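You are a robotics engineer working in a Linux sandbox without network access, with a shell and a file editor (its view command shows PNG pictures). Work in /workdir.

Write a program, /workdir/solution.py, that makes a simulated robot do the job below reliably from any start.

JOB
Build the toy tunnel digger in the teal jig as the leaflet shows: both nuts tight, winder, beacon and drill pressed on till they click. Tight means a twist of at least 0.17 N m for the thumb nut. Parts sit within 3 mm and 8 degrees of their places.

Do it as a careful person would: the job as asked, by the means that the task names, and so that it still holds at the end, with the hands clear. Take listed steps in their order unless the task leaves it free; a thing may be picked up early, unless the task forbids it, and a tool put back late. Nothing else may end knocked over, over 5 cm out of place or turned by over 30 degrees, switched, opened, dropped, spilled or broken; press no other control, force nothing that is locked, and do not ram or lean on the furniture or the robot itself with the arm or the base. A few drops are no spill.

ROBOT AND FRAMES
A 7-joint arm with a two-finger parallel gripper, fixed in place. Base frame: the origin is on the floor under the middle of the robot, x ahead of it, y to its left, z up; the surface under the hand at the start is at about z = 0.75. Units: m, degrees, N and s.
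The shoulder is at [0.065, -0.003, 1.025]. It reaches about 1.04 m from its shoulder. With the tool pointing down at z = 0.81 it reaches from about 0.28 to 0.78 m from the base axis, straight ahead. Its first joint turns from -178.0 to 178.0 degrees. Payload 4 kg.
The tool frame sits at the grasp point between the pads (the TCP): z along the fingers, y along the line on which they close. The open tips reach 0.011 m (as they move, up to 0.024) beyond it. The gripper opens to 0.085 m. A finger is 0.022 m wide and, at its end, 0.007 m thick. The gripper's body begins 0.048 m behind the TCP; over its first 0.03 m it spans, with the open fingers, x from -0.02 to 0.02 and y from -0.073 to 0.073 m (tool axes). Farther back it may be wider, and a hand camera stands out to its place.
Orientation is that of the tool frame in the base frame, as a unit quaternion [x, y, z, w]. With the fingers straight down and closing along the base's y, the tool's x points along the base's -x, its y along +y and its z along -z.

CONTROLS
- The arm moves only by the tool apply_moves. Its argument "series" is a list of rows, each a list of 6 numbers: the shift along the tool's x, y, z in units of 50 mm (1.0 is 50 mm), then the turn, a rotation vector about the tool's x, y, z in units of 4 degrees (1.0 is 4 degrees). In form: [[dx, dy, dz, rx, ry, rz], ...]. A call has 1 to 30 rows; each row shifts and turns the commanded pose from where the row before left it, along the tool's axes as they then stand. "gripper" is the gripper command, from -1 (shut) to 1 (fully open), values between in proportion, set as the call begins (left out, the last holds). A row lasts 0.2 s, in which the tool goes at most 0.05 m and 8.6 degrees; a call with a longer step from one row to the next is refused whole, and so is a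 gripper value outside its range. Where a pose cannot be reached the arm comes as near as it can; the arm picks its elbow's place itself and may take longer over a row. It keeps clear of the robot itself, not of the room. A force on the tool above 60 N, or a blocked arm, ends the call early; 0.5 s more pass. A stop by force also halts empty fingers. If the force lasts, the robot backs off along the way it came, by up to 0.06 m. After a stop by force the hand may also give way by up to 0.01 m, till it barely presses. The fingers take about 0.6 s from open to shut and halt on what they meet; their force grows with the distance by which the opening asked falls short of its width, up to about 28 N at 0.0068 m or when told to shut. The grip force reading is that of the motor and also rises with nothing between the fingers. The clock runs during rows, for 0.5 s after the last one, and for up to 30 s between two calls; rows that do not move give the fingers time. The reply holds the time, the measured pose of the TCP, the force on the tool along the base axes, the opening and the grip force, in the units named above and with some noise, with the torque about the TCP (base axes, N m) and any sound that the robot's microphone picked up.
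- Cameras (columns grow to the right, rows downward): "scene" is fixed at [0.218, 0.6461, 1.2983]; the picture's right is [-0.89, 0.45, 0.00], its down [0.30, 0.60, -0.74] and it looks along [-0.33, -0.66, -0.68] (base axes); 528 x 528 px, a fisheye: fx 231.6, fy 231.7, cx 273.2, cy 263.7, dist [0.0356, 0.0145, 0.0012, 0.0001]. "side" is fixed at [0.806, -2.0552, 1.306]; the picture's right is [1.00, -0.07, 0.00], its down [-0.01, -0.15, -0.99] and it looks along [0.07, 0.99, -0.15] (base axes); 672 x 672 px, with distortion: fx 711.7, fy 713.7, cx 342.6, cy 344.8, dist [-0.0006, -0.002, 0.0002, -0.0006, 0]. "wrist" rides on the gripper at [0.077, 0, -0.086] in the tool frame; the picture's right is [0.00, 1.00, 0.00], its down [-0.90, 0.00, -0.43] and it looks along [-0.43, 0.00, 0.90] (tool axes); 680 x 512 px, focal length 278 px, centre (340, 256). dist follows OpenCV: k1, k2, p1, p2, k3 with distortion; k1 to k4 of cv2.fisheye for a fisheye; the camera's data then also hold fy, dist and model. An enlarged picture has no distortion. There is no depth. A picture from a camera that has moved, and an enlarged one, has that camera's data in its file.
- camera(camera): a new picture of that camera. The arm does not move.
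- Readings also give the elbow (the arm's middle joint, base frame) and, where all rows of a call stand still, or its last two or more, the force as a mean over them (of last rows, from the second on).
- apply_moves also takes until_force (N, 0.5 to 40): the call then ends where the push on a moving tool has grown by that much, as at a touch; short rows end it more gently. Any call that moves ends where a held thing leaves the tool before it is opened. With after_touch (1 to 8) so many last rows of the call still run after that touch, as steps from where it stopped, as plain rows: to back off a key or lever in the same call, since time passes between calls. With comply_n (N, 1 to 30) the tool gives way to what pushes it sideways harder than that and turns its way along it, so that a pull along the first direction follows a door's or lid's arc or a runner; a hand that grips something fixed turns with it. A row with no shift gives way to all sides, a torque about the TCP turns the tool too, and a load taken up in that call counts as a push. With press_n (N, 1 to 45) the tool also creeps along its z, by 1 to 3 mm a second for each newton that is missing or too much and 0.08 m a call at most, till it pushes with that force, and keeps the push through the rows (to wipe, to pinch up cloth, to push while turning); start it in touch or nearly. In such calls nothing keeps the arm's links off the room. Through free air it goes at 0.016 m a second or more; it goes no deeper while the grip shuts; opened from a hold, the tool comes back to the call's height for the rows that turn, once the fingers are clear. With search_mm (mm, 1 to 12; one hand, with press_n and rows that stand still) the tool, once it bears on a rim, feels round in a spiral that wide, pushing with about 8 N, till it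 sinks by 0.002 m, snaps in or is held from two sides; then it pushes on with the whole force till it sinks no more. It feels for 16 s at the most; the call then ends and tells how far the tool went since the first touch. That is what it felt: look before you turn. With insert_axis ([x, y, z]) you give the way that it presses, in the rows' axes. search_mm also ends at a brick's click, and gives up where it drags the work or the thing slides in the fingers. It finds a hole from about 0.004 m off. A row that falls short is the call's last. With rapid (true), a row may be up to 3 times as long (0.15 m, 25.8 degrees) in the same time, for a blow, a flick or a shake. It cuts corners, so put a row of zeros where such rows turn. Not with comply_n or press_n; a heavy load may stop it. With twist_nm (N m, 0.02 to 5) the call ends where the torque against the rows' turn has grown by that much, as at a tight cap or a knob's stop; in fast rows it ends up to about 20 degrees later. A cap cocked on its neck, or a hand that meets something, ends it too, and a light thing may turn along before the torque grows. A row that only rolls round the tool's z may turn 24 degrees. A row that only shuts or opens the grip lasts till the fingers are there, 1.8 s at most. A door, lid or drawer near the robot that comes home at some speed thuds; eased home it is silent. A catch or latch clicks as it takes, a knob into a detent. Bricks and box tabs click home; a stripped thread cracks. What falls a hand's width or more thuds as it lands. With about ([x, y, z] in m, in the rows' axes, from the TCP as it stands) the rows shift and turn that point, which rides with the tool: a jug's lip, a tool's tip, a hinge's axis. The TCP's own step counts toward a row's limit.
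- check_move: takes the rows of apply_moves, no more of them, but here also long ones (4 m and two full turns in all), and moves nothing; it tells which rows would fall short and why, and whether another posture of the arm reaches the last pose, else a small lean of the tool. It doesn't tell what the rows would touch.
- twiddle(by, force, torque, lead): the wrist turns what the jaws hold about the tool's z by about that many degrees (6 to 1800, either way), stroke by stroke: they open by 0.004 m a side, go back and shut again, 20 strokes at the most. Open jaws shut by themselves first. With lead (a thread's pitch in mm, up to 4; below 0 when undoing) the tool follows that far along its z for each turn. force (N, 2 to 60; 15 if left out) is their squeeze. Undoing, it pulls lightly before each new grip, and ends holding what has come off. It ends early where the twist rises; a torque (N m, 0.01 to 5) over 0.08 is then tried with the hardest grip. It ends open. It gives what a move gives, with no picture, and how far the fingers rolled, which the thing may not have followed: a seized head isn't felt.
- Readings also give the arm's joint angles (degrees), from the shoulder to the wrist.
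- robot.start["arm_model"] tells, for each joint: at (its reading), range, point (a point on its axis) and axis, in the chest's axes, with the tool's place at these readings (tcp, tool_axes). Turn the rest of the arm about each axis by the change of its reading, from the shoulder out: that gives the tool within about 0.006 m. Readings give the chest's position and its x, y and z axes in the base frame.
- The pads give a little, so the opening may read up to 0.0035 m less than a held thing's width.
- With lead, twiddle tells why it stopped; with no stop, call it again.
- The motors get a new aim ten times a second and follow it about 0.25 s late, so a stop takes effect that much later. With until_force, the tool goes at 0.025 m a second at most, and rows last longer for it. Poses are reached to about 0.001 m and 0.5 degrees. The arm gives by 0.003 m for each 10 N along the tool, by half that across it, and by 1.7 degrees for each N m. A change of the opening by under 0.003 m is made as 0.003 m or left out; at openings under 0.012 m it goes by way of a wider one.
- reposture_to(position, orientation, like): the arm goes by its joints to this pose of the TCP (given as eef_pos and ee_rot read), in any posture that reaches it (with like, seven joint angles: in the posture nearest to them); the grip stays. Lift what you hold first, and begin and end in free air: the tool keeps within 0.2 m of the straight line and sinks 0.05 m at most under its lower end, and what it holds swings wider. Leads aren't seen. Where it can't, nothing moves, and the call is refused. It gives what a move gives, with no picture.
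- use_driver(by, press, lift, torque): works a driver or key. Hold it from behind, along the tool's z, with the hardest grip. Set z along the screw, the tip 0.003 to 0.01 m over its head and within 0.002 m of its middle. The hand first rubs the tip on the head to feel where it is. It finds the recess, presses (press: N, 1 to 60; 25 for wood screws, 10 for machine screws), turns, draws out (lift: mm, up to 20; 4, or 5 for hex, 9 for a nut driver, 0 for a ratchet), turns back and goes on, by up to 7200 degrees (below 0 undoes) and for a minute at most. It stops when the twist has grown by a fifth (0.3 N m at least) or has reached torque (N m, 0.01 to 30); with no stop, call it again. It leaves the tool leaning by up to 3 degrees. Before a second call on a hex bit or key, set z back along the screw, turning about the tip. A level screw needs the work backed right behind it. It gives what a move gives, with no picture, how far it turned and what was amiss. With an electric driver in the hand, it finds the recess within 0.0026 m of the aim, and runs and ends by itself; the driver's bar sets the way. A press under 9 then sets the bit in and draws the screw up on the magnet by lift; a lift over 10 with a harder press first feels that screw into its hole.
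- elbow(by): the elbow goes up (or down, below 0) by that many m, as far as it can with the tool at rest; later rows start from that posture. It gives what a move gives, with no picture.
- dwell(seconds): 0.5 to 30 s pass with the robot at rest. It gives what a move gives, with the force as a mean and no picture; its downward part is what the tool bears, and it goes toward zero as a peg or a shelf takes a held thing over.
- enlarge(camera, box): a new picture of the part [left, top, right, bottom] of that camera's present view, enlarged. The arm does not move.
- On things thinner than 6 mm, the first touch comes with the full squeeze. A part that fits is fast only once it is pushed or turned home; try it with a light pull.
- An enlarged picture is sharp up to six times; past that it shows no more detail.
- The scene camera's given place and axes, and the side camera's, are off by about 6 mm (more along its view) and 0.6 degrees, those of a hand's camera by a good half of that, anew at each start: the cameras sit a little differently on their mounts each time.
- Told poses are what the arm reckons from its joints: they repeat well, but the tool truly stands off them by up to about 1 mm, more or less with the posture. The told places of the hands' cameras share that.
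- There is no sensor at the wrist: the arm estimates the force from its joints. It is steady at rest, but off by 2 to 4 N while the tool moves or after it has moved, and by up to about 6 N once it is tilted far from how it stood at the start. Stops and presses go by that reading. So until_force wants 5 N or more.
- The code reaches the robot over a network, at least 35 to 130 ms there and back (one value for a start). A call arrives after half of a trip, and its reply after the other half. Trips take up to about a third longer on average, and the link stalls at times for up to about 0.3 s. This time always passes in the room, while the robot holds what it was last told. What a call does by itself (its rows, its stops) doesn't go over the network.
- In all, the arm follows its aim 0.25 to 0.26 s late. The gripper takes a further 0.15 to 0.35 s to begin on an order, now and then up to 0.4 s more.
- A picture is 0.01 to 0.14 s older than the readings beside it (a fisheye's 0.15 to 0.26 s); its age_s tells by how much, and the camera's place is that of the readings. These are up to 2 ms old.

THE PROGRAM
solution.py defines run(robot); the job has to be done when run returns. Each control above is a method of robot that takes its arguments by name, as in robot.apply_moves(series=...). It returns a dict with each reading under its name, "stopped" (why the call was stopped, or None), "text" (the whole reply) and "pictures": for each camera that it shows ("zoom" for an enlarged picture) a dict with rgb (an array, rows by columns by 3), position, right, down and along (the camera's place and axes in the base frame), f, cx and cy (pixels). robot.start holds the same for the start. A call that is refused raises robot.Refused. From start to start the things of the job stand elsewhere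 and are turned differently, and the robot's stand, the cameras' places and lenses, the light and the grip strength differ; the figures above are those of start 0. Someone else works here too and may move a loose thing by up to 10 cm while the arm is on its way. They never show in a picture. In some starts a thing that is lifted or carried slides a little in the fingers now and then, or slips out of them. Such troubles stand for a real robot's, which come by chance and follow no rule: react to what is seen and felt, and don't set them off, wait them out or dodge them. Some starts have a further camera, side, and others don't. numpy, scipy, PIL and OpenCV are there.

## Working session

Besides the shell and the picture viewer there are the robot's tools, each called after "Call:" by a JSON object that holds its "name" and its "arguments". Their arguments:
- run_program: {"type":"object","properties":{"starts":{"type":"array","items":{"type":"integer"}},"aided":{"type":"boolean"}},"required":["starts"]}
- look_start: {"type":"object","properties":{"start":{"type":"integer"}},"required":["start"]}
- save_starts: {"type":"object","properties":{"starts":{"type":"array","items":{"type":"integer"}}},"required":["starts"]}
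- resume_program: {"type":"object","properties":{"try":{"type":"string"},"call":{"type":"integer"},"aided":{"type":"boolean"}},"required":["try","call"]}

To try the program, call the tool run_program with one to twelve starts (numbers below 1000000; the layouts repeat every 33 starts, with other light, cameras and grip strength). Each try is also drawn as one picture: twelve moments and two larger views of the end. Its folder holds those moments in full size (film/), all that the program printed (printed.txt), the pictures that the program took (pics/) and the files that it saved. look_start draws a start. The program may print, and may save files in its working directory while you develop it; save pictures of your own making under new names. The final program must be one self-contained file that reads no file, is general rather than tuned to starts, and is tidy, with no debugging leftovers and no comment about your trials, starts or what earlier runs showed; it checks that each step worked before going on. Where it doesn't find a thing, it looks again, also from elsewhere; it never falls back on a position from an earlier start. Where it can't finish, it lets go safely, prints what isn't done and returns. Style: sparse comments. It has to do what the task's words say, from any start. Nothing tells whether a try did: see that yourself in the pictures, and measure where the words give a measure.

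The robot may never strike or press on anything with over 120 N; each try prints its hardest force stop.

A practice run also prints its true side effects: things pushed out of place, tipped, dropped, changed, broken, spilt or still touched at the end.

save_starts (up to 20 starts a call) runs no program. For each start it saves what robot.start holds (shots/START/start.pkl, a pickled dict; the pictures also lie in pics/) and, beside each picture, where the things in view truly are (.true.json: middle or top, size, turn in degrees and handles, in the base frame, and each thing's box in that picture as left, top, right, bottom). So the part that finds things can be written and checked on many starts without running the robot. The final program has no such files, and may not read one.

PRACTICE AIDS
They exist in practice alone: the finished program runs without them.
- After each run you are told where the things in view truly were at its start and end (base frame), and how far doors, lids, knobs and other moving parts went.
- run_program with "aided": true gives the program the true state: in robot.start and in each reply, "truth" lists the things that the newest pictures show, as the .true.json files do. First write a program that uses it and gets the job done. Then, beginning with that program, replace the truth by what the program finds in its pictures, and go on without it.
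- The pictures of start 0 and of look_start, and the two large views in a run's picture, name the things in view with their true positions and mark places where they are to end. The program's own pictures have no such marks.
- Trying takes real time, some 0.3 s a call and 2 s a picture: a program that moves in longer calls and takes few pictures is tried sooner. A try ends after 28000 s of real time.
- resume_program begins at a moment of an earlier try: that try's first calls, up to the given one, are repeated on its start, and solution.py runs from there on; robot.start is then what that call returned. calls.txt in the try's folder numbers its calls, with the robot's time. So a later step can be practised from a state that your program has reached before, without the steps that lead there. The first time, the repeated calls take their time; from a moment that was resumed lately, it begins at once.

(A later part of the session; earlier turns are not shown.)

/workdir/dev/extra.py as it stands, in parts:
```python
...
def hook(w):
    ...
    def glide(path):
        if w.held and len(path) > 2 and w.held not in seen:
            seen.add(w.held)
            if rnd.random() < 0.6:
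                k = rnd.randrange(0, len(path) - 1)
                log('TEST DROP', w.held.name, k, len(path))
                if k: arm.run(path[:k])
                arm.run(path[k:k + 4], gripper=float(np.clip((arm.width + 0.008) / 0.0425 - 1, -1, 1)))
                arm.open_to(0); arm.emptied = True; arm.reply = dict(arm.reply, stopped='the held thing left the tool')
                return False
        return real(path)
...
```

```bash
cd /workdir/runs; for d in 038_*; do echo "== $d"; grep -E "TEST DROP|TROUBLE|DROPPED|CAUGHT|TOUCHED|UNBLOCK|REVIEW| study " $d/log.txt | grep -v "slipped out" | sed -E 's/study ([a-z ]+) [0-9] \S+ \(([^ )]*)[^)]*\)/study \1 \2/' | cut -d' ' -f2- | cut -c1-70 | awk '{k=$1 $2; if(k==p){n++; last=$0} else {if(n) printf "..x%d %s; ", n, last; n=0; printf "%s; ", $0}; p=k} END{if(n) printf "..x%d %s", n,last; print ""}' | sed 's/TEST DROP/\n  T/g; s/DROPPED [a-z ]*/@/g; s/ ();/;/g' | cut -c1-260; done
```

```text
== 038_start62

  T motor 10 23; @(-0.077 -0.038 0.179); study motor 0.74 (90.00 (-0.245 -0.14 0.0175)); REVIEW axle; 
  T shaft 0 15; @(-0.019 -0.125 0.095) (heard: thud heard: thud); study shaft 0.03 (25.69 (-0.126 -0.174 0.0262)); ..x2 study shaft 0.00 (0.90 (0.0788 -0.0772 0.00977))
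== 038_start63
study red gear 0.47 (0.00 (-0.193 -0.16 0.0109)); 
  T axle 3 11; @(-0.112 -0.042 0.187); study axle 0.64 (0.00 (-0.276 -0.0105 0.027)); 
  T axle 7 22; @(-0.138 -0.107 0.185); study axle 0.61 (0.00 (-0.188 -0.0903 0.0268)); study red gear 0.48 (0.00 (-0.191 -0.201 0.0113)); 
  T blue gear 14 20; @(0.034 0.001 0.161); study blue gear 0.4 (33.97 (0.023 -0.0861 0.0167)); TOUCHED nut; REVIEW axle; REVIEW red gear; 
  T nut 4 20; @(0.123 -0.098 0.099); study nut 0.54 (0.00 (0.176 -0.125 0.00692)); 
  T winder 15 17; @(-0.041 0.002 0.16); study winder  False; ..x1 study winder 0.45 (104.83 (0.00433 0.0739 0.0065)); TROUBLE no grip on the winder; study winder 0.28 (104.46 (-0.0117 0.0543 0.015)); ..x3 study winder 0.37 (99.30 (0.00494 0.0738 0.00622)); TRO
== 038_start64

  T chassis 7 13; CAUGHT 0.024 0.0516; study chassis 0.12 (90.00 (-0.425 0.138 0.0282)); ..x1 study chassis 0.5 (21.51 (-0.273 0.0685 0.0675)); 
  T axle 8 13; @(-0.066 -0.036 0.168) (heard: thud, thud); study axle 0.09 (90.14 (-0.00497 0.00518 0.0832)); ..x2 study axle 0.5 (10.81 (-0.297 -0.144 0.027)); TOUCHED axle; study axle 0.62 (0.00 (-0.298 -0.143 0.0267)); TOUCHED red gear; TROUBLE no grip on t
== 038_start65
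study red gear 0.47 (0.00 (-0.213 -0.178 0.0112)); 
  T chassis 38 40; @(0.047 0.00 0.093); study chassis 0.31 (3.75 (0.00147 0.000383 0.0689)); TROUBLE the arm was stopped on its way; ..x1 TROUBLE the arm was stopped on its way; study chassis 0.31 (0.136 (-0.000207 0.000416 0.0629)); 
  T axle 13 22; @(-0.002 -0.066 0.194); study axle 0.6 (0.00 (0.0562 -0.0918 0.0271)); REVIEW axle; 
  T motor 4 12; @(-0.084 0.005 0.186); study motor 0.62 (0.00 (-0.145 0.012 0.0325)); REVIEW axle; @(0.063 -0.076 0.132); study blue gear 0.46 (0.00 (0.0716 -0.0778 0.0116)); 
  T shell 2 16; @(0.198 0.026 0.149); study shell 0.62 (0.00 (0.239 0.0478 0.0207)); REVIEW axle; REVIEW shaft; 
  T nut 4 15; @(0.036 -0.061 0.143); study nut 0.34 (90.00 (0.0622 -0.16 0.0123)); TROUBLE the nut is upside down: its thread does not catch; @(-0.184 -0.042 0.054); study nut 0.49 (180.00 (-0.192 -0.0227 0.00747)); 
  T winder 3 25; @(0.311 0.041 0.093); study winder 0.37 (103.40 (0.375 0.0759 0.00657)); TROUBLE no grip on the winder; study winder 0.38 (104.17 (0.375 0.0757 0.00672)); TROUBLE no grip on the winder; study winder 0.38 (104.43 (0.375 0.0757 0.00653)); TROUBL
== 038_start66

  T chassis 1 47; @(-0.281 0.097 0.218); study chassis 0.53 (0.00 (-0.293 0.105 0.0345)); 
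  T axle 7 14; @(-0.083 -0.049 0.199) (heard: thud, thud, thud, thud); study axle 0.00 (0.00 (-0.00985 -0.00349 0.0266)); ..x3 study axle 0.05 (90.07 (0.0728 -0.00216 0.0845))
== 038_start67
study blue gear 0.34 (0.00 (-0.235 -0.176 0.0113)); 
  T axle 1 11; @(-0.145 -0.083 0.173); study axle 0.48 (0.00 (-0.184 -0.074 0.0268)); 
  T axle 12 21; @(-0.004 -0.047 0.195); study axle 0.49 (4.22 (0.0143 -0.143 0.027)); TOUCHED pipe; study pipe 0.45 (92.00 (0.0243 -0.206 0.00658)); REVIEW axle; 
  T motor 5 19; @(-0.16 -0.079 0.116); study motor 0.52 (0.00 (-0.211 -0.112 0.0324)); 
  T shaft 4 17; @(0.045 -0.092 0.1); study shaft 0.36 (8.59 (-0.0529 -0.13 0.011)); REVIEW red gear; @(0.374 0.086 0.053); study shell 0.65 (0.00 (0.378 0.105 0.0197)); 
  T shell 6 20; @(0.226 0.071 0.163); study shell 0.55 (36.35 (0.249 0.0763 0.0329)); TOUCHED winder; REVIEW shaft; 
  T nut 7 13; @(-0.061 -0.008 0.164) (heard: thud heard: thud, thud, thud; study nut 0.00 (79.55 (-0.0638 -0.107 0.0105)); ..x2 study nut 0.00 (155.13 (0.0683 -0.0901 0.0136))
== 038_start68

  T chassis 15 34; @(-0.128 0.065 0.289) (heard: thud heard: thud, thud); study chassis 0.3 (115.80 (-0.26 -0.0694 0.0222)); TOUCHED axle; study axle 0.55 (8.28 (-0.308 -0.0513 0.028)); TROUBLE no grip on the chassis; study chassis 0.23 (111.54 (-0.264 -0.0712
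== 038_start69
CAUGHT 0.0059 0.0449; 
  T axle 6 14; @(-0.095 -0.073 0.192) (heard: thud heard: thud, thud); study axle 0.09 (37.67 (-0.033 -0.0172 0.0682)); ..x6 study axle 0.08 (94.94 (0.0204 -0.00614 0.0783))
```

```bash
cd /workdir/dev; ls -la; wc -l s?_*.py tail.py; cat mk.sh final.sh; ls ../runs | tail -30
```

```text
total 556
drwxr-xr-x  3 agent agent  4096 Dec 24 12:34 .
drwxr-xr-x 13 agent agent  4096 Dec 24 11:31 ..
-rw-r--r--  1 agent agent   590 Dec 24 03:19 a.txt
-rw-r--r--  1 agent agent   644 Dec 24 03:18 b.txt
drwxr-xr-x  2 agent agent  4096 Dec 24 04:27 bak
-rw-r--r--  1 agent agent    82 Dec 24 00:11 devview.py
-rw-r--r--  1 agent agent  1423 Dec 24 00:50 dv.py
-rw-r--r--  1 agent agent  5462 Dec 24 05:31 e1.py
-rw-r--r--  1 agent agent  4331 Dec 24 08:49 e10.py
-rw-r--r--  1 agent agent  1288 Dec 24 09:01 e11.py
-rw-r--r--  1 agent agent   513 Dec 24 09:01 e12.py
-rw-r--r--  1 agent agent   765 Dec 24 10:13 e13.py
-rw-r--r--  1 agent agent  3934 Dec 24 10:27 e14.py
-rw-r--r--  1 agent agent  6594 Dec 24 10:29 e15.py
-rw-r--r--  1 agent agent   522 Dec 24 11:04 e16.py
-rw-r--r--  1 agent agent   900 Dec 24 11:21 e17.py
-rw-r--r--  1 agent agent  2290 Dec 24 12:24 e18.py
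-rw-r--r--  1 agent agent   641 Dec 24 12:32 e19.py
-rw-r--r--  1 agent agent  1445 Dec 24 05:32 e2.py
-rw-r--r--  1 agent agent   289 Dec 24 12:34 e20.py
-rw-r--r--  1 agent agent  7386 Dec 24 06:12 e3.py
-rw-r--r--  1 agent agent 14425 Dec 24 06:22 e4.py
-rw-r--r--  1 agent agent  6045 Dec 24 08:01 e5.py
-rw-r--r--  1 agent agent  4108 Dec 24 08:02 e6.py
-rw-r--r--  1 agent agent 11139 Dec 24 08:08 e7.py
-rw-r--r--  1 agent agent   409 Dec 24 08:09 e8.py
-rw-r--r--  1 agent agent   626 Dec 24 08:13 e9.py
-rw-r--r--  1 agent agent   235 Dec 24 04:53 ed.py
-rw-r--r--  1 agent agent   757 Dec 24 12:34 extra.py
-rw-r--r--  1 agent agent   280 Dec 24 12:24 extra_axle.py
-rw-r--r--  1 agent agent   195 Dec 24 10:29 extra_perch.py
-rw-r--r--  1 agent agent   491 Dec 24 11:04 extra_shell.py
-rwxr-xr-x  1 agent agent   127 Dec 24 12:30 final.sh
-rw-r--r--  1 agent agent   278 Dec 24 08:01 gear28.pkl
-rw-r--r--  1 agent agent   609 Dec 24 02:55 lg.py
-rw-r--r--  1 agent agent  2730 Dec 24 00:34 m_big.py
-rw-r--r--  1 agent agent  1099 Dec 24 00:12 m_jig.py
-rw-r--r--  1 agent agent  1654 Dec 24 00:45 m_more.py
-rw-r--r--  1 agent agent  3415 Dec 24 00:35 m_small.py
-rwxr-xr-x  1 agent agent   203 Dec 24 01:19 mk.sh
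-rw-r--r--  1 agent agent   466 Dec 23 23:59 mont.py
-rw-r--r--  1 agent agent   278 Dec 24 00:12 mount6.pkl
-rw-r--r--  1 agent agent   278 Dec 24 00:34 mount6b.pkl
-rw-r--r--  1 agent agent  3670 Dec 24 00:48 old_dv.py
-rw-r--r--  1 agent agent  7075 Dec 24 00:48 old_s1.py
-rw-r--r--  1 agent agent   936 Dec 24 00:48 old_s2.py
-rw-r--r--  1 agent agent  5798 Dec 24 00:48 old_s3.py
-rw-r--r--  1 agent agent  1681 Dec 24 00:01 ortho.py
-rw-r--r--  1 agent agent  1502 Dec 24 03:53 replay.py
-rw-r--r--  1 agent agent   436 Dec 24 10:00 rp.py
-rw-r--r--  1 agent agent  7898 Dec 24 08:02 s1_geo.py
-rw-r--r--  1 agent agent  6030 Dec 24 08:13 s2_models.py
-rw-r--r--  1 agent agent 17521 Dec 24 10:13 s3_vision.py
-rw-r--r--  1 agent agent 11251 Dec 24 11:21 s4_arm.py
-rw-r--r--  1 agent agent 13758 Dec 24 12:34 s5_kinds.py
-rw-r--r--  1 agent agent  6811 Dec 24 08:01 s6_plan.py
-rw-r--r--  1 agent agent 21942 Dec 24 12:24 s7_bench.py
-rw-r--r--  1 agent agent 20932 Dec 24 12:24 s8_job.py
-rw-r--r--  1 agent agent   624 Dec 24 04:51 st.py
-rw-r--r--  1 agent agent   752 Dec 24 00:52 t1.py
-rw-r--r--  1 agent agent  1070 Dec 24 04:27 t10.py
-rw-r--r--  1 agent agent   393 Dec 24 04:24 t11.py
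-rw-r--r--  1 agent agent  1076 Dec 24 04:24 t12.py
-rw-r--r--  1 agent agent   963 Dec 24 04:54 t13.py
-rw-r--r--  1 agent agent   737 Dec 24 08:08 t14.py
-rw-r--r--  1 agent agent   448 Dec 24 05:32 t15.py
-rw-r--r--  1 agent agent  1101 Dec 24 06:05 t16.py
-rw-r--r--  1 agent agent   702 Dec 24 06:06 t17.py
-rw-r--r--  1 agent agent  1332 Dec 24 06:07 t18.py
-rw-r--r--  1 agent agent  1303 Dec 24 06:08 t19.py
-rw-r--r--  1 agent agent  1283 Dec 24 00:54 t2.py
-rw-r--r--  1 agent agent   709 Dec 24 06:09 t20.py
-rw-r--r--  1 agent agent   811 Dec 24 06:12 t21.py
-rw-r--r--  1 agent agent   250 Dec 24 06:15 t22.py
-rw-r--r--  1 agent agent  1140 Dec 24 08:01 t23.py
-rw-r--r--  1 agent agent  1108 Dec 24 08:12 t24.py
-rw-r--r--  1 agent agent  1026 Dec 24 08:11 t25.py
-rw-r--r--  1 agent agent  1005 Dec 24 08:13 t26.py
-rw-r--r--  1 agent agent   946 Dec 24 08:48 t27.py
-rw-r--r--  1 agent agent   574 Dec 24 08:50 t28.py
-rw-r--r--  1 agent agent  2684 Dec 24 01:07 t3.py
-rw-r--r--  1 agent agent   668 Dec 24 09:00 t30.py
-rw-r--r--  1 agent agent   696 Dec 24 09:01 t31.py
-rw-r--r--  1 agent agent   505 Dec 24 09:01 t32.py
-rw-r--r--  1 agent agent  1906 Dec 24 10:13 t33.py
-rw-r--r--  1 agent agent   463 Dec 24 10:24 t34.py
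-rw-r--r--  1 agent agent   339 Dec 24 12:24 t35.py
-rw-r--r--  1 agent agent   827 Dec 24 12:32 t36.py
-rw-r--r--  1 agent agent   883 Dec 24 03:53 t4.py
-rw-r--r--  1 agent agent  1070 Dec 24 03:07 t5.py
-rw-r--r--  1 agent agent  1396 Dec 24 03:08 t6.py
-rw-r--r--  1 agent agent   637 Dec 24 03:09 t7.py
-rw-r--r--  1 agent agent  3160 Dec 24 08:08 t8.py
-rw-r--r--  1 agent agent   684 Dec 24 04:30 t8_even.txt
-rw-r--r--  1 agent agent   558 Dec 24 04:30 t8_odd.txt
-rw-r--r--  1 agent agent  1108 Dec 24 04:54 t9.py
-rw-r--r--  1 agent agent  1432 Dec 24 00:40 t_hand.py
-rw-r--r--  1 agent agent   823 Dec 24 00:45 t_wall.py
-rw-r--r--  1 agent agent  4413 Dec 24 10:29 tail.py
-rw-r--r--  1 agent agent   245 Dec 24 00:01 truth.py
-rw-r--r--  1 agent agent   653 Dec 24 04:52 vs.py
-rw-r--r--  1 agent agent  5013 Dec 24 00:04 xlib.py
   212 s1_geo.py
   133 s2_models.py
   325 s3_vision.py
   221 s4_arm.py
   229 s5_kinds.py
   129 s6_plan.py
   383 s7_bench.py
   396 s8_job.py
    62 tail.py
  2090 total
#!/bin/bash
# mk.sh UNTIL [RESUME]
cd /workdir/dev; (cat s[1-8]_*.py tail.py; echo "UNTIL=${1:-17}"; echo "RESUME='${2}'"; cat extra.py 2>/dev/null) > ../solution.py; python -m py_compile ../solution.py
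#!/bin/bash
cd /workdir/dev; cat s[1-8]_*.py | grep -v '#D$' > ${1:-../solution.py}; python -m py_compile ${1:-../solution.py}
028_start46
028_start47
029_start47
030_start47
031_start43
032_start34
033_start34
034_start34
035_start34
036_start48
036_start50
036_start51
036_start52
036_start53
036_start54
036_start55
036_start57
036_start58
036_start59
036_start60
036_start61
037_start58
038_start62
038_start63
038_start64
038_start65
038_start66
038_start67
038_start68
038_start69
```

```bash
cd /workdir/dev; cat s1_geo.py s2_models.py
```

```text
"""Builds the toy tunnel digger in the teal jig.

Every part is a set of convex solids. These are fitted to the edges in wrist camera pictures to find a part on the bench,
in the fingers or on the toy, and they also serve to plan grasps that touch nothing else.
Jig frame: x along the jig toward the drill, y away from the robot, z up from the bench.
"""
import collections
import contextlib
import copy
import functools
import itertools

import cv2
import numpy as np
from numpy.linalg import inv
from scipy.spatial import ConvexHull
from scipy.spatial.transform import Rotation

cv2.setNumThreads(1)

MM = 0.001
BENCH = 0.75
EX, EY, EZ = np.eye(3)


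# ---------------------------------------------------------------- geometry

def unit(v):
    return v / np.maximum(np.linalg.norm(v, axis=-1, keepdims=True), 1e-12)


def wrap(deg, period=360.0):
    return (deg + period / 2) % period - period / 2


def rot(axis, deg):
    return Rotation.from_rotvec(np.asarray(axis, float) * deg, degrees=True).as_matrix()


def rotvec(R):
    return Rotation.from_matrix(R).as_rotvec(degrees=True)


def pose(p=(0, 0, 0), R=None):
    T = np.eye(4)
    T[:3, 3] = p
    if R is not None:
        T[:3, :3] = R
    return T


def flat(x, y, z, yaw=0.0):
    return pose((x, y, z), rot(EZ, yaw))


def apply(T, pts):
    return np.asarray(pts) @ T[:3, :3].T + T[:3, 3]


def shifted(T, d):
    return pose(T[:3, 3] + d, T[:3, :3])


def yaw_of(T):
    return np.degrees(np.arctan2(T[1, 0], T[0, 0]))


def angle(a, b):
    return np.degrees(np.arccos(np.clip(unit(a) @ unit(b), -1, 1)))


def gap(A, B):
    return np.linalg.norm(A[:3, 3] - B[:3, 3]), np.linalg.norm(rotvec(A[:3, :3].T @ B[:3, :3]))


def turn_onto(a, b):
    return rot(unit(np.cross(a, b)), angle(a, b))


# ---------------------------------------------------------------- shapes (given in mm)

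def box(x, y, z, bevel=0.0):
    corners = np.array(list(itertools.product(x, y, z)), float)
    if not bevel:
        return corners
    inward = np.sign(corners.mean(0) - corners) * bevel
    return np.vstack([corners + inward * (1 - e) for e in np.eye(3)])


def along(axis, pts):
    return np.roll(pts, (axis + 1) % 3, axis=1)


def lathe(profile, at=(0, 0), axis=2, n=24):
    a = np.arange(n) * 2 * np.pi / n
    return along(axis, np.vstack([np.c_[at[0] + r * np.cos(a), at[1] + r * np.sin(a), np.full(n, h)] for r, h in profile]))


def rod(r, span, at=(0, 0), axis=2, tip=0.0, n=24):
    top = [(r, span[1] - tip), (r - tip, span[1])] if tip else [(r, span[1])]
    return lathe([(r, span[0])] + top, at, axis, n)


def prism(outline, span, axis):
    return along(axis, np.array([(a, b, h) for h in span for a, b in outline], float))


def mirrored(solids, axis):
    return solids + [pts * (1 - 2 * np.eye(3)[axis]) for pts in solids]


def paint(colour, *solids):
    return [(colour, pts) for pts in solids]


def ring(r, h, at=(0, 0), axis=2, side=1, n=24):
    return lathe([(r, h)], at, axis, n), side * np.eye(3)[axis]


class Solid:
    def __init__(self, colour, pts):
        self.colour, self.pts = colour, pts * MM
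        hull = ConvexHull(pts)
        eq = hull.equations
        face = np.argmax(np.abs(eq[:, None] - eq[None]).max(2) < 1e-5, axis=1)
        self.planes = eq[np.unique(face)] * [1, 1, 1, MM]
        self.triangles = self.pts[hull.simplices]
        self.edges = [(*np.delete(tri, k), eq[i, :3], eq[j, :3])
                      for i, tri in enumerate(hull.simplices) for k, j in enumerate(hull.neighbors[i]) if face[i] < face[j]]


class Shape:
    """Convex solids, with points spread along their edges, along marks drawn on them and over their skin."""

    def __init__(self, solids, marks=(), pitch=1.2, skin=2.5):
        self.solids = [Solid(c, p) for c, p in solids]
        self.corners = np.vstack([s.pts for s in self.solids])
        self.lo, self.hi = self.corners.min(0), self.corners.max(0)
        self.middle, self.radius = (self.lo + self.hi) / 2, np.linalg.norm(self.hi - self.lo) / 2
        self.planes = np.vstack([s.planes for s in self.solids])
        self.first = np.cumsum([0] + [len(s.planes) for s in self.solids[:-1]])
        self.spread_edges(marks, pitch * MM)
        self.spread_skin(skin * MM)
        pts = np.vstack([[s.pts.mean(0) for s in self.solids], self.corners, self.edge])
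        self.probes = pts[np.unique(np.round(pts / (1.6 * pitch * MM)), axis=0, return_index=True)[1]]

    def spread_edges(self, marks, step):
        rows = [(s.pts[i], s.pts[j], n1, n2, n1 @ n2 < 0.55) for s in self.solids for i, j, n1, n2 in s.edges]
        rows += [(a * MM, b * MM, n, n, True) for pts, n in marks for a, b in zip(pts, np.roll(pts, 1, 0))]
        a, b, n1, n2, sharp = map(np.array, zip(*rows))
        count = np.maximum(1, np.round(np.linalg.norm(b - a, axis=1) / step)).astype(int)
        k = np.repeat(np.arange(len(a)), count)
        edge = a[k] + (b - a)[k] * np.concatenate([(np.arange(c) + 0.5) / c for c in count])[:, None]
        keep = np.all([self.depth(edge + (0.15 * p[k] - 0.05 * q[k]) * MM) > 0 for p, q in ((n1, n2), (n2, n1))], 0)
        k = k[keep]
        self.edge, self.tangent, self.n1, self.n2, self.sharp = edge[keep], unit(b - a)[k], n1[k], n2[k], sharp[k]

    def spread_skin(self, step):
        rng = np.random.default_rng(0)
        pts, colours = [], []
        for s in self.solids:
            tri = s.triangles
            area = np.linalg.norm(np.cross(tri[:, 1] - tri[:, 0], tri[:, 2] - tri[:, 0]), axis=1) / 2
            n = int(area.sum() / step ** 2) + 4
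            pts.append(np.einsum('nk,nkd->nd', rng.dirichlet([1, 1, 1], n), tri[rng.choice(len(tri), n, p=area / area.sum())]))
            colours += [s.colour] * n
        pts = np.vstack(pts)
        keep = rng.permutation(np.flatnonzero(self.depth(pts) > -0.1 * MM))
        self.skin, self.skin_colour = pts[keep], np.array(colours)[keep]

    def depth(self, pts):
        """Distance of points from the shape, never too large; below zero inside."""
        return np.maximum.reduceat(pts @ self.planes[:, :3].T + self.planes[:, 3], self.first, axis=1).min(1)

    def bounds(self, T):
        middle, half = apply(T, self.middle), np.abs(T[:3, :3]) @ (self.hi - self.middle)
        return middle - half, middle + half

    def hides(self, pts, eye, grow=-0.15 * MM):
        out = np.zeros(len(pts), bool)
        ray = eye - pts + 1e-9
        ends = (self.lo - abs(grow) - pts) / ray, (self.hi + abs(grow) - pts) / ray
        near = np.minimum(*ends).max(1, initial=0) < np.maximum(*ends).min(1, initial=1)
        if near.any():
            height = pts[near] @ self.planes[:, :3].T + self.planes[:, 3] - grow
            slope = ray[near] @ self.planes[:, :3].T + 1e-12
            t = -height / slope
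            enter = np.maximum.reduceat(np.where(slope < 0, t, 0), self.first, axis=1)
            leave = np.minimum.reduceat(np.where(slope > 0, t, 1), self.first, axis=1)
            out[near] = (np.maximum(enter, 0) < np.minimum(leave, 1)).any(1)
        return out

    def facing_edges(self, eye):
        ray = eye - self.edge
        a, b = (ray * self.n1).sum(1) > 0, (ray * self.n2).sum(1) > 0
        return np.flatnonzero((a != b) | (a & b & self.sharp))


def clearance(shape, T, obstacles, most=0.02):
    """The least distance of a shape from (shape, pose) pairs, up to most."""
    lo, hi = shape.bounds(T)
    for other, place in obstacles:
        a, b = other.bounds(place)
        if (a - hi).max() < most and (lo - b).max() < most:
            between = inv(T) @ place
            for solid, pts in ((shape, apply(between, other.probes)), (other, apply(inv(between), shape.probes))):
                pts = pts[((pts > solid.lo - most) & (pts < solid.hi + most)).all(1)]
                if len(pts):
                    most = min(most, solid.depth(pts).min())
            if most < 0:
                break
    return most


# ---------------------------------------------------------------- the hand, the jig and the parts

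def finger_reach(width):
    return (np.sqrt(57.15 ** 2 - (width / MM / 2 - 5.5) ** 2) - 32.9) * MM


@functools.cache
def hand_at(mm, camera):
    y, z = mm / 2, finger_reach(mm * MM) / MM
    finger = [box((-11, 11), (y, y + 7), (z - 38, z)),
              prism([(y + 7, z - 3), (y + 11, z - 8), (y + 15, z - 36), (y + 7, z - 36)], (-8, 8), 0),
              prism([(y + 5, z - 36), (y + 16, z - 36), (y + 33, z - 50), (y + 33, z - 62), (y / 3 + 46, -102), (20, -102)],
                    (-14, 14), 0),
              prism([(y + 4, z - 42), (y + 10, z - 38), (y + 19, z - 44), (20, -86), (6, -86)], (-19.5, 19.5), 0)]
    body = [box((-20, 20), (-37, 37), (-80, -52)), rod(44, (-350, -76), n=12), box((-58, 0), (-18, 18), (-120, -76))]
    if camera:
        body += [box((30, 102), (-16, 16), (-130, -94)), box((30, 76), (-47, 47), (-168, -130))]
    return Shape(paint('black', *mirrored(finger, 1), *body), pitch=3, skin=30)


def hand_shape(width, camera=True):
    return hand_at(int(round(width / MM)), camera)


def block(x, y, z):
    return Shape(paint('wood', box(x, y, z) / MM), pitch=60, skin=400)


@functools.cache
def bulk(shape):
    return block(*zip(shape.lo, shape.hi)) if len(shape.solids) > 1 else shape


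def stud_shape():
    return Shape(paint('steel', rod(3, (-2, 13.6), tip=1.3, n=16)), [ring(1.74, 13.6, n=16)], pitch=0.5, skin=1)


def spindle_shape():
    """Only the flat end of the motor's spindle: its sides mirror the shell."""
    return Shape(paint('steel', rod(1.38, (11.9, 12), n=16)), pitch=0.3, skin=0.5)


def jig_shape():
    ends = prism([(10, 96), (36.9, 96), (40.2, 98.5), (40.2, 100), (10, 100)], (-19.9, 19.9), 1)
    sides = prism([(28.9, 10), (28.9, 33.7), (30.9, 37.2), (35.9, 37.2), (35.9, 10)], (-24.8, 24.8), 0)
    return Shape(paint('teal', box((-94.8, 94.8), (-23.9, 23.9), (10, 28.1)), *mirrored([ends], 0), *mirrored([sides], 1))
                 + paint('steel', box((-114.4, 114.4), (-54.2, 54.2), (0, 10))))


def leaflet_shape():
    return Shape(paint('white', prism([(0, 0), (150, 260), (240, 0)], (-210, 210), 0)), pitch=5, skin=20)


def chassis_shape():
    walls = [prism([(10.4, a), (29.5 - 1.3 * p, a), (29.5, a + p), (29.5, b - q), (29.5 - 1.3 * q, b), (10.4, b)], (25.1, 28), 1)
             for a, b, p, q in ((-95, -69.8, 0, 1.9), (-62.2, 62.2, 1.9, 1.9), (69.8, 95, 1.9, 0))]
    walls += [box((-95, 95), (25.1, 28), (3, 10.4)), box((-52, -28), (16.8, 19.2), (3, 10.5))]
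    body = [box((-95, 95), (-28, 28), (0, 3)), *mirrored([box((92.1, 95), (-25.1, 25.1), (3, 29.5))], 0)]
    body += [box(x, (-12, 12), (3, 10.5)) for x in ((-61.2, -58.8), (-21.2, -18.8))]
    for x in ((56.1, 59.1), (82.1, 85.1)):
        body.append(box(x, (-12, 12), (3, 33.6)))
        walls.append(prism([(4.5, 33.6), (4.5, 38.6), (6.5, 41.6), (12, 41.6), (12, 33.6)], x, 0))
    studs = ((-82, 69), (0, 69), (33, 35.8))
    return Shape(paint('black', *body, *mirrored(walls, 1), *[rod(5.5, (3, 19.6), (x, 0), n=16) for x, _ in studs])
                 + paint('steel', *[rod(3, (19.6, top), (x, 0), tip=1.3, n=16) for x, top in studs]))


def axle_shape():
    wheel = lathe([(25.8, 31.1), (26.9, 32.6), (26.9, 42), (25.8, 43.5)], axis=1, n=32)
    return Shape(paint('black', *mirrored([wheel], 1)) + paint('steel', rod(3, (-31.1, 31.1), axis=1, n=16)))


def motor_shape():
    return Shape(paint('white', box((-18, 18), (-16, 16), (0, 44.7), 1.5)) + paint('steel', rod(2.5, (44.7, 65), tip=1, n=16)),
                 [ring(10.6, 16 * side, (24.3, 0), 1, side) for side in (-1, 1)])


def gear_shape(colour, teeth, r, hub):
    half = [(r - 2.8, -2.4), (r, -0.6), (r, 0.6), (r - 2.8, 2.4)]
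    pair = prism(half + [(-a, b) for a, b in half], (0, 6), 2)
    return Shape(paint(colour, *[pair @ rot(EZ, 360 * k / teeth) for k in range(teeth // 2)], rod(hub, (6, 22))), [ring(3.5, 22)])


def shaft_shape():
    return Shape(paint('green', rod(11, (-44, -34), axis=0), rod(7, (-26, -5), axis=0), rod(10, (25, 28.5), axis=0),
                       rod(7, (28.5, 44), axis=0, tip=1.2)) + paint('steel', rod(4, (-34, 25), axis=0, n=16)))


def rest_shape():
    posts = [box(x, y, z) for x in ((-32.4, -28.8), (3, 6.6)) for y, z in (((0, 12), (7.5, 18)), ((4.3, 12), (18, 26.5)))]
    return Shape(paint('wood', box((-45, 14), (-20, 20), (0, 7.5)), *mirrored(posts, 1)))


def shell_shape():
    side = [box((-95, 95), (6.4, 28), (0, 12)), box((42.8, 69.2), (13.2, 17.6), (25.4, 31.2)),
            rod(4, (25.4, 40), (19, 18.5), tip=1.2)]
    return Shape(paint('yellow', box((-95, 95), (-28, 28), (12, 25.4)), box((-95, -92), (-6.4, 6.4), (0, 12)), *mirrored(side, 1),
                       *[box(x, (-17.6, 17.6), (25.4, 31.2)) for x in ((38.4, 42.8), (69.2, 73.6))]),
                 [ring(r, 25.4, (x, 0)) for x, r in ((-82, 3.8), (-40, 4.55), (0, 3.8))])


def winder_shape():
    half = [(15.7, 5), (22.8, 14.9), (30.2, 14.9), (32.5, 12.2)]
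    wing = prism(half + [(a, -b) for a, b in half], (-2.4, 2.4), 1)
    return Shape(paint('steel', rod(9, (0, 3.5)), rod(7, (3.5, 15.7)), wing))


def seat_shape():
    return Shape(paint('red', box((-12, 12), (-12, 12), (0, 14.2), 0.9), box((-12, -6), (-12, 12), (0, 30.2), 0.9)))


def cab_shape():
    side = [box((19.3, 22), (-22, 19.3), (0, 15.8)), box((16.3, 22), (16.3, 22), (15.8, 37.1))]
    return Shape(paint('orange', box((-22, 22), (-22, 22), (37.1, 41.7), 0.5), rod(3, (41.7, 48), tip=1, n=16),
                       *[p @ rot(EZ, 90 * k) for p in side for k in range(4)]))


def pipe_shape():
    return Shape(paint('grey', rod(8.5, (0, 3)), rod(7, (3, 46))), [ring(4.55, 46)])


def nut_shape():
    return Shape(paint('yellow', rod(12.4, (0, 14))), [ring(3.25, 14), ring(4.2, 0, side=-1)])


def beacon_shape():
    return Shape(paint('blue', lathe([(9, 0), (9, 14), (7, 18), (3, 20)])))


def drill_shape():
    return Shape(paint('brown', lathe([(40.5, 0), (2.5, 97.7)], axis=0, n=6) @ rot(EX, 30)))
```

```bash
cd /workdir/dev; cat s5_kinds.py
```

```text
# ---------------------------------------------------------------- kinds of part and ways to hold them

# fitting: what it costs on top to put the part onto the toy with this grip
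Grip = collections.namedtuple('Grip', 'tool width cost fitting')
PITCHES = (0, 12, -12, 24, -24, 36, -36, 48, -48)


def pinch(point, across, z, width, past, cost, fitting):
    """The two tool poses on a part (mm) that come along z and shut along across, with the finger tips past a point."""
    centre = np.array(point) * MM + z * (past * MM - finger_reach(width * MM))
    return [Grip(pose(centre, np.c_[np.cross(y, z), y, z]), width * MM, cost, fitting) for y in (across, -across)]


def pinches(point, across, width, depths, pitches=PITCHES, cost=0.0, fitting=0.0):
    return [g for (k, depth), pitch in itertools.product(enumerate(depths), pitches)
            for g in pinch(point, across, rot(across, pitch) @ -EZ, width, depth - 8 * abs(np.sin(np.radians(pitch))),
                           cost + 0.4 * k + abs(pitch) / 40, fitting + 4 * ramp(abs(pitch), 24, 48))]


def low_pinch(point, across, z, width, stands, cost):
    """A pinch that covers as much round a point as it can while the finger tips stay off the bench."""
    x = np.cross(across, z)
    sides, pasts = np.mgrid[-9:9.1:0.5, 0:6.1:0.5].reshape(2, -1)
    tips = (point + np.outer(sides, x) + np.outer(pasts, z)) * MM
    cover = np.minimum(pasts, 11 - np.abs(sides)) - 0.01 * np.abs(sides)
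    for T in stands:
        if T[2, :3] @ z < -0.45:
            lowest = apply(T, tips)[:, 2] - (11 * abs(T[2, :3] @ x) + (width / 2 + 7) * abs(T[2, :3] @ across)) * MM
            cover[lowest < 1.9 * MM] = -np.inf
    k = cover.argmax()
    return pinch(point + sides[k] * x, across, z, width, pasts[k], cost + 1.5 - cover[k] / 6, np.inf) if cover[k] > 0 else []


def turns(step, axis=EZ, about=(0, 0, 0)):
    return [nudge(np.eye(4), np.r_[0, 0, 0, np.radians(a) * axis], np.array(about) * MM) for a in np.arange(0, 359, step)]


def pinches_round(point, width, depths, **options):
    return [g for a in range(0, 180, 30) for g in pinches(point, rot(EZ, a) @ EY, width, depths, **options)]


def pinches_by_corners(point, diagonal, depths, angles):
    return [g for a in angles for g in pinches(point, rot(EZ, a) @ EY, diagonal * np.cos(np.radians(wrap(a - 45, 90))), depths,
                                               cost=2 + abs(wrap(a - 45, 90)) / 15, fitting=np.inf)]


class Kind:
    """alike: the moves that leave a part as good as it was; period: the turn about z after which it looks the same."""

    def __init__(self, shape, grips, alike=(np.eye(4),), period=360, stand=np.eye(4), count=1, falls=()):
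        self.shape, self.grips, self.alike = shape, grips, np.array(alike)
        self.period, self.stands, self.count = period, [stand], count
        for fall in falls:
            self.add_fall(*fall)

    def resting(self, R):
        return pose(-(self.shape.corners @ R[2]).min() * EZ, R)

    def add_fall(self, axis, by, point, width, before=0, cost=0):
        """A way in which the part can lie when it has fallen over, with grips to shift it, turn it round or tip it back to before."""
        R = rot(axis, by)
        T, last = self.resting(R), self.resting(rot(axis, before)) if before else self.stands[0]
        self.stands.append(T)
        for pitch in np.sign(-by) * np.array([126, 108, 90, 70, 56, 45, 36]) - before:
            if abs(pitch + by) < 60:
                self.grips += low_pinch(point, axis, rot(axis, pitch) @ -EZ, width, (last, T), cost)
        lengthwise = unit(np.cross(axis, R[2]))
        ends = self.shape.corners @ lengthwise / MM
        middle = point + lengthwise * ((ends.max() + ends.min()) / 2 - point @ lengthwise)
        for pitch in (0, 18, -18, 36, -36) * int(np.ptp(ends) < 70):
            self.grips += low_pinch(middle, lengthwise, rot(lengthwise, pitch) @ -R[2], np.ptp(ends), [T], 2)

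    def period_at(self, T):
        return self.period if T[2, 2] > 0.97 else 360

    def attitudes(self):
        """Turns spread evenly over the ways in which the part can come to lie, and the angle between neighbours."""
        tumbles = len(self.stands) > 1 and self.shape.radius < 0.08
        for step in (8, 11, 15, 20):
            k, kept = np.arange(41253 // step ** 2), [self.stands[0][2, :3]]
            z = 1 - (2 * k + 1) / len(k)
            for up in np.c_[np.sqrt(1 - z * z)[:, None] * np.c_[np.cos(2.4 * k), np.sin(2.4 * k)], z]:
                fresh = (self.alike[:, :3, :3] @ up @ np.transpose(kept)).max() < np.cos(np.radians(0.7 * step))
                if fresh and (tumbles or angle(up, kept[0]) < 36):
                    kept.append(up)
            if len(kept) * 360 / step < 2000 and np.radians(step) * self.shape.radius > 5 * MM:
                break
        return [rot(EZ, yaw) @ turn_onto(up, EZ) for up in kept for yaw in range(0, 360, step)], step


def gear_kind(colour, teeth, r, hub, toppled):
    """A toppled gear is turned a quarter back, from where it tips onto its face by itself."""
    axes = [rot(EZ, share * 360 / teeth) @ EY for share in (0, 0.33, 0.67)]
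    falls = [fall for axis in axes
             for fall in ((axis, toppled - 85, (0, 0, 15), 2 * hub), (axis, toppled, (0, 0, 3), 2 * r - 2, toppled - 85))]
    return Kind(gear_shape(colour, teeth, r, hub), pinches((0, 0, 15), EY, 2 * hub, (6.5,)), turns(360 / teeth), 360 / teeth, falls=falls)


def make_kinds():
    spun, half = turns(15), turns(180)
    along_body = [(x, abs(x) / 40) for x in (0, -15, 15, -40, 40, -70, 70)]
    return {
        'shell': Kind(shell_shape(),
                      [g for x, cost in along_body for g in pinches((x, 0, 17), EY, 56, (9,), cost=cost)]
                      + [g for y in (-18.5, 18.5) for g in pinches_round((19, y, 33), 8, (5.5,), cost=3)],
                      falls=[(EX, 90 * side, (19, 18.5 * side, 39), 8, 0, 3) for side in (-1, 1)]),
        'chassis': Kind(chassis_shape(),
                        [g for x, cost in along_body for g in pinches((x, 0, 22), EY, 56, (8,), cost=cost)]
                        + pinches_round((0, 0, 52), 6, (12,), cost=2.5), falls=[(EX, by, (0, 0, 52), 6, 0, 3) for by in (-90, 90)]),
        'drill': Kind(drill_shape(), pinches((3, 0, 0), EY, 70.1, (2, -3), (0, 9, -9, 18, -18)), turns(60, EX),
                      stand=pose((0, 0, 33.23 * MM), rot(EY, 18.62) @ rot(EX, 30))),
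        'axle': Kind(axle_shape(),
                     pinches((0, 37.3, 22), EY, 12.4, (4,), (0,)) + pinches((0, 37.3, 0), EX, 53.8, (7,), cost=1.5, fitting=np.inf)
                     + pinches((0, 0, 0), EX, 6, (7,), cost=1, fitting=np.inf),
                     [A @ B for A in half for B in turns(10, EY)], 180, pose((0, 0, 26.9 * MM)), 2, [(EX, 90, (0, 37.3, 0), 53.8)]),
        'cab': Kind(cab_shape(), pinches((0, 0, 14), EY, 44, (8,)) + pinches_by_corners((0, 0, 14), 62.2, (8,), (33, 45, 57)),
                    turns(90), 90, falls=[(EY, 90, (0, 0, 14), 44), (EY, 162.5, (0, 0, 10), 44, 90)]),
        'shaft': Kind(shaft_shape(),
                      pinches((42, 0, 0), EY, 14, (6,), PITCHES[:5]) + pinches((-46, 0, 0), EY, 22, (5,), PITCHES[:5], cost=0.6),
                      turns(10, EX), stand=pose((0, 0, 22 * MM)), falls=[(EY, 0.9, (42, 0, 0), 14)]),
        'red gear': gear_kind('red', 18, 19.1, 7, 123),
        'blue gear': gear_kind('blue', 14, 15.7, 6.2, 115.5),
        'seat': Kind(seat_shape(), pinches((0, 0, 12), EY, 24, (4.5,)) + pinches((0, 0, 12), EX, 24, (4.5,), cost=0.3)
                     + pinches_by_corners((0, 0, 12), 32.7, (4.5,), (30, 45, 60, 120, 135, 150)),
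                     falls=[(axis, by, (0, 0, 11), 24) for axis in (EX, EY) for by in (90, -90)] + [(EY, 138.4, (0, 0, 5), 24, 90)]),
        'nut': Kind(nut_shape(), pinches((0, 0, 10), EY, 24.8, (5,)), spun, 0, count=2,
                    falls=[(EY, 90, (0, 0, 12), 24.8), (EY, 180, (0, 0, 2), 24.8, 90)]),
        'beacon': Kind(beacon_shape(), pinches((0, 0, 9), EY, 18, (6,)), spun, 0, falls=[(EY, 90, (0, 0, 13), 18)]),
        'pipe': Kind(pipe_shape(), pinches((0, 0, 36), EY, 14, (11, 3)), spun, 0, count=2, falls=[(EY, 92, (0, 0, 26), 14)]),
        'motor': Kind(motor_shape(), pinches((0, 0, 38), EY, 32, (6,)) + pinches((0, 0, 38), EX, 36, (6,), cost=0.2), half, 180,
                      falls=[(EY, 90, (0, 0, 26), 32), (EX, 90, (0, 0, 26), 36)]),
        'winder': Kind(winder_shape(), pinches((0, 0, 26), EY, 4.8, (8,)) + pinches((0, 0, 26), EX, 29.8, (7,), cost=1),
                       half, 180, falls=[(EX, 99.3, (0, 1.5, 27), 29.8)]),
    }


class Thing:
    def __init__(self, name, shape, T, kind=None):
        self.name, self.shape, self.pose, self.kind = name, shape, T, kind


def bodies(things):
    return [(t.shape, t.pose) for t in things]


def nearby(pairs, point, distance):
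    return [(shape, T) for shape, T in pairs if np.linalg.norm(np.clip(point, *shape.bounds(T)) - point) < distance]


def depths(pts, others):
    return np.min([other.depth(apply(inv(place), pts)) for other, place in others], 0)


def room_for(shape, T, others):
    """The odds that a part can be at a pose. It may overlap a little with its neighbours, having pushed them as it fell."""
    if clearance(shape, T, others) > -2.5 * MM:
        return 1.0
    return 0.8 * (np.mean(depths(apply(T, shape.skin[:300]), others) < 0.5 * MM) < 0.2)


def pinpoint(views, shape, period, starts, spread, known, keep=4):
    """Searches the level round each start, through all turns about the upright; returns scored poses, best first."""
    step = max(1.5 * MM, shape.radius / 14)
    turn = np.degrees(1.6 * step / shape.radius)
    rough, found = [], []
    for T in starts:
        shown, others = seeing(views, shape, T, 4), nearby(known, T[:3, 3], 0.15)
        if shown:
            poses = turned(shape, T, np.arange(0, period or 1, turn))
            rough += [(*r, shown, others) for r in best_of(shown[:1], shape, poses, grid(spread, step), 0.7 * step, others, 3)]
    for _, T, shown, others in sorted(rough, key=lambda r: -r[0])[:keep]:
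        finer = turned(shape, T, np.arange(-2, 3) * turn / 3 if period else [0])
        _, T = best_of(shown[:2], shape, finer, grid(step, step / 3), 0.3 * step, others)[0]
        T = fit(shown, shape, T, (5, 5, 0.6, 0, 0, 10 if period else 0), others, reaches=(step / MM / 2 + 0.7, 1.2, 0.8))
        score, count = agreement(shown, shape, T, others)
        whole = max(view.inside(view.project(apply(T, shape.corners))).mean() for view in shown)
        found.append((score * count / (count + 10) * min(1, 0.3 + whole) * room_for(shape, T, others), T))
    return sorted(found, key=lambda f: -f[0])


def discover(views, kind, stand, area, known):
    """Scored poses at which a part of this kind seems to stand apart from all that is known."""
    shape = kind.shape
    middle = apply(stand, shape.middle)
    spots = likely_spots(views, shape, area, middle[2], known, 16 if shape.solids[0].colour in PLAIN else 6)
    return pinpoint(views, shape, kind.period_at(stand), [shifted(stand, p - middle) for p in spots], np.clip(0.8 * shape.radius, 0.014, 0.055), known, 10)


def resting_on(shape, T, others):
    """Whether a part touches something without being sunk in it; pegs in its holes don't count."""
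    return np.percentile(depths(apply(T, shape.probes), others), 4) > -2 * MM and clearance(shape, T, others) < 3 * MM


def polish(views, shape, T, step, turn, others, bench, grades=(0.5, 0.25)):
    """Refines a rough pose in all six ways; returns it with its score if the part could rest there."""
    for fine in grades:
        poses = [nudge(T, np.r_[0, 0, 0, np.radians(a)], apply(T, shape.middle)) for a in grid(fine * turn, fine * turn, np.eye(3))]
        _, T = best_of(views, shape, poses, grid(2 * fine * step, fine * step, np.eye(3)), fine * step, most=120)[0]
    T = fit(views, shape, T, (4, 4, 4, 8, 8, 8), others, reaches=(step / MM / 2 + 1, 1.8, 1.3, 0.9, 0.6))
    score, count = agreement(views, shape, T, others)
    return [(score * count / (count + 10), T)] if resting_on(shape, T, [*others, bench]) else []


def rummage(views, kind, point, spread, known, bench):
    """Searches round a point for a part that lies anyhow on or against other things; returns scored poses, best first."""
    shape, (attitudes, turn) = kind.shape, kind.attitudes()
    others, step = nearby(known, point, spread + 2 * shape.radius), max(2 * MM, 0.4 * np.radians(turn) * shape.radius)
    views = [view.apart_from(others) for view in views]
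    lens, top = views[0].cam[:3, 3], max([other.bounds(T)[1][2] for other, T in others], default=BENCH)
    rough = []
    for z in np.arange(BENCH + 0.022, top + 0.03, 0.04):
        centre = point + (lens - point) * (z - point[2]) / (lens[2] - point[2])
        poses = [pose(centre - R @ shape.middle, R) for R in attitudes]
        for score, T in best_of(views[:1], shape, poses, grid(spread, step), 0.7 * step, keep=600, most=100):
            middle = apply(T, shape.middle)
            turned_back = np.radians(rotvec(turn_onto(centre - lens, middle - lens)))
            rough.append((score, unit(middle - lens), nudge(T, np.r_[0, 0, 0, turned_back], middle)))
    rays, ranged = [], []
    for _, ray, T in sorted(rough, key=lambda r: -r[0]):
        if len(rays) < 120 and sum(angle(ray, other) < 1.5 for other in rays) < 30:
            rays.append(ray)
            ranged += best_of(views, shape, [T], grid(0.03, step, [ray]), 0.7 * step)
    found = []
    for _, T in sorted(ranged, key=lambda r: -r[0])[:14]:
        if sum(gap(T, other)[0] < 2 * step for _, other in found) < 5:
            found += polish(views, shape, T, step, turn, others, bench)
    return sorted(found, key=lambda f: -f[0])
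```

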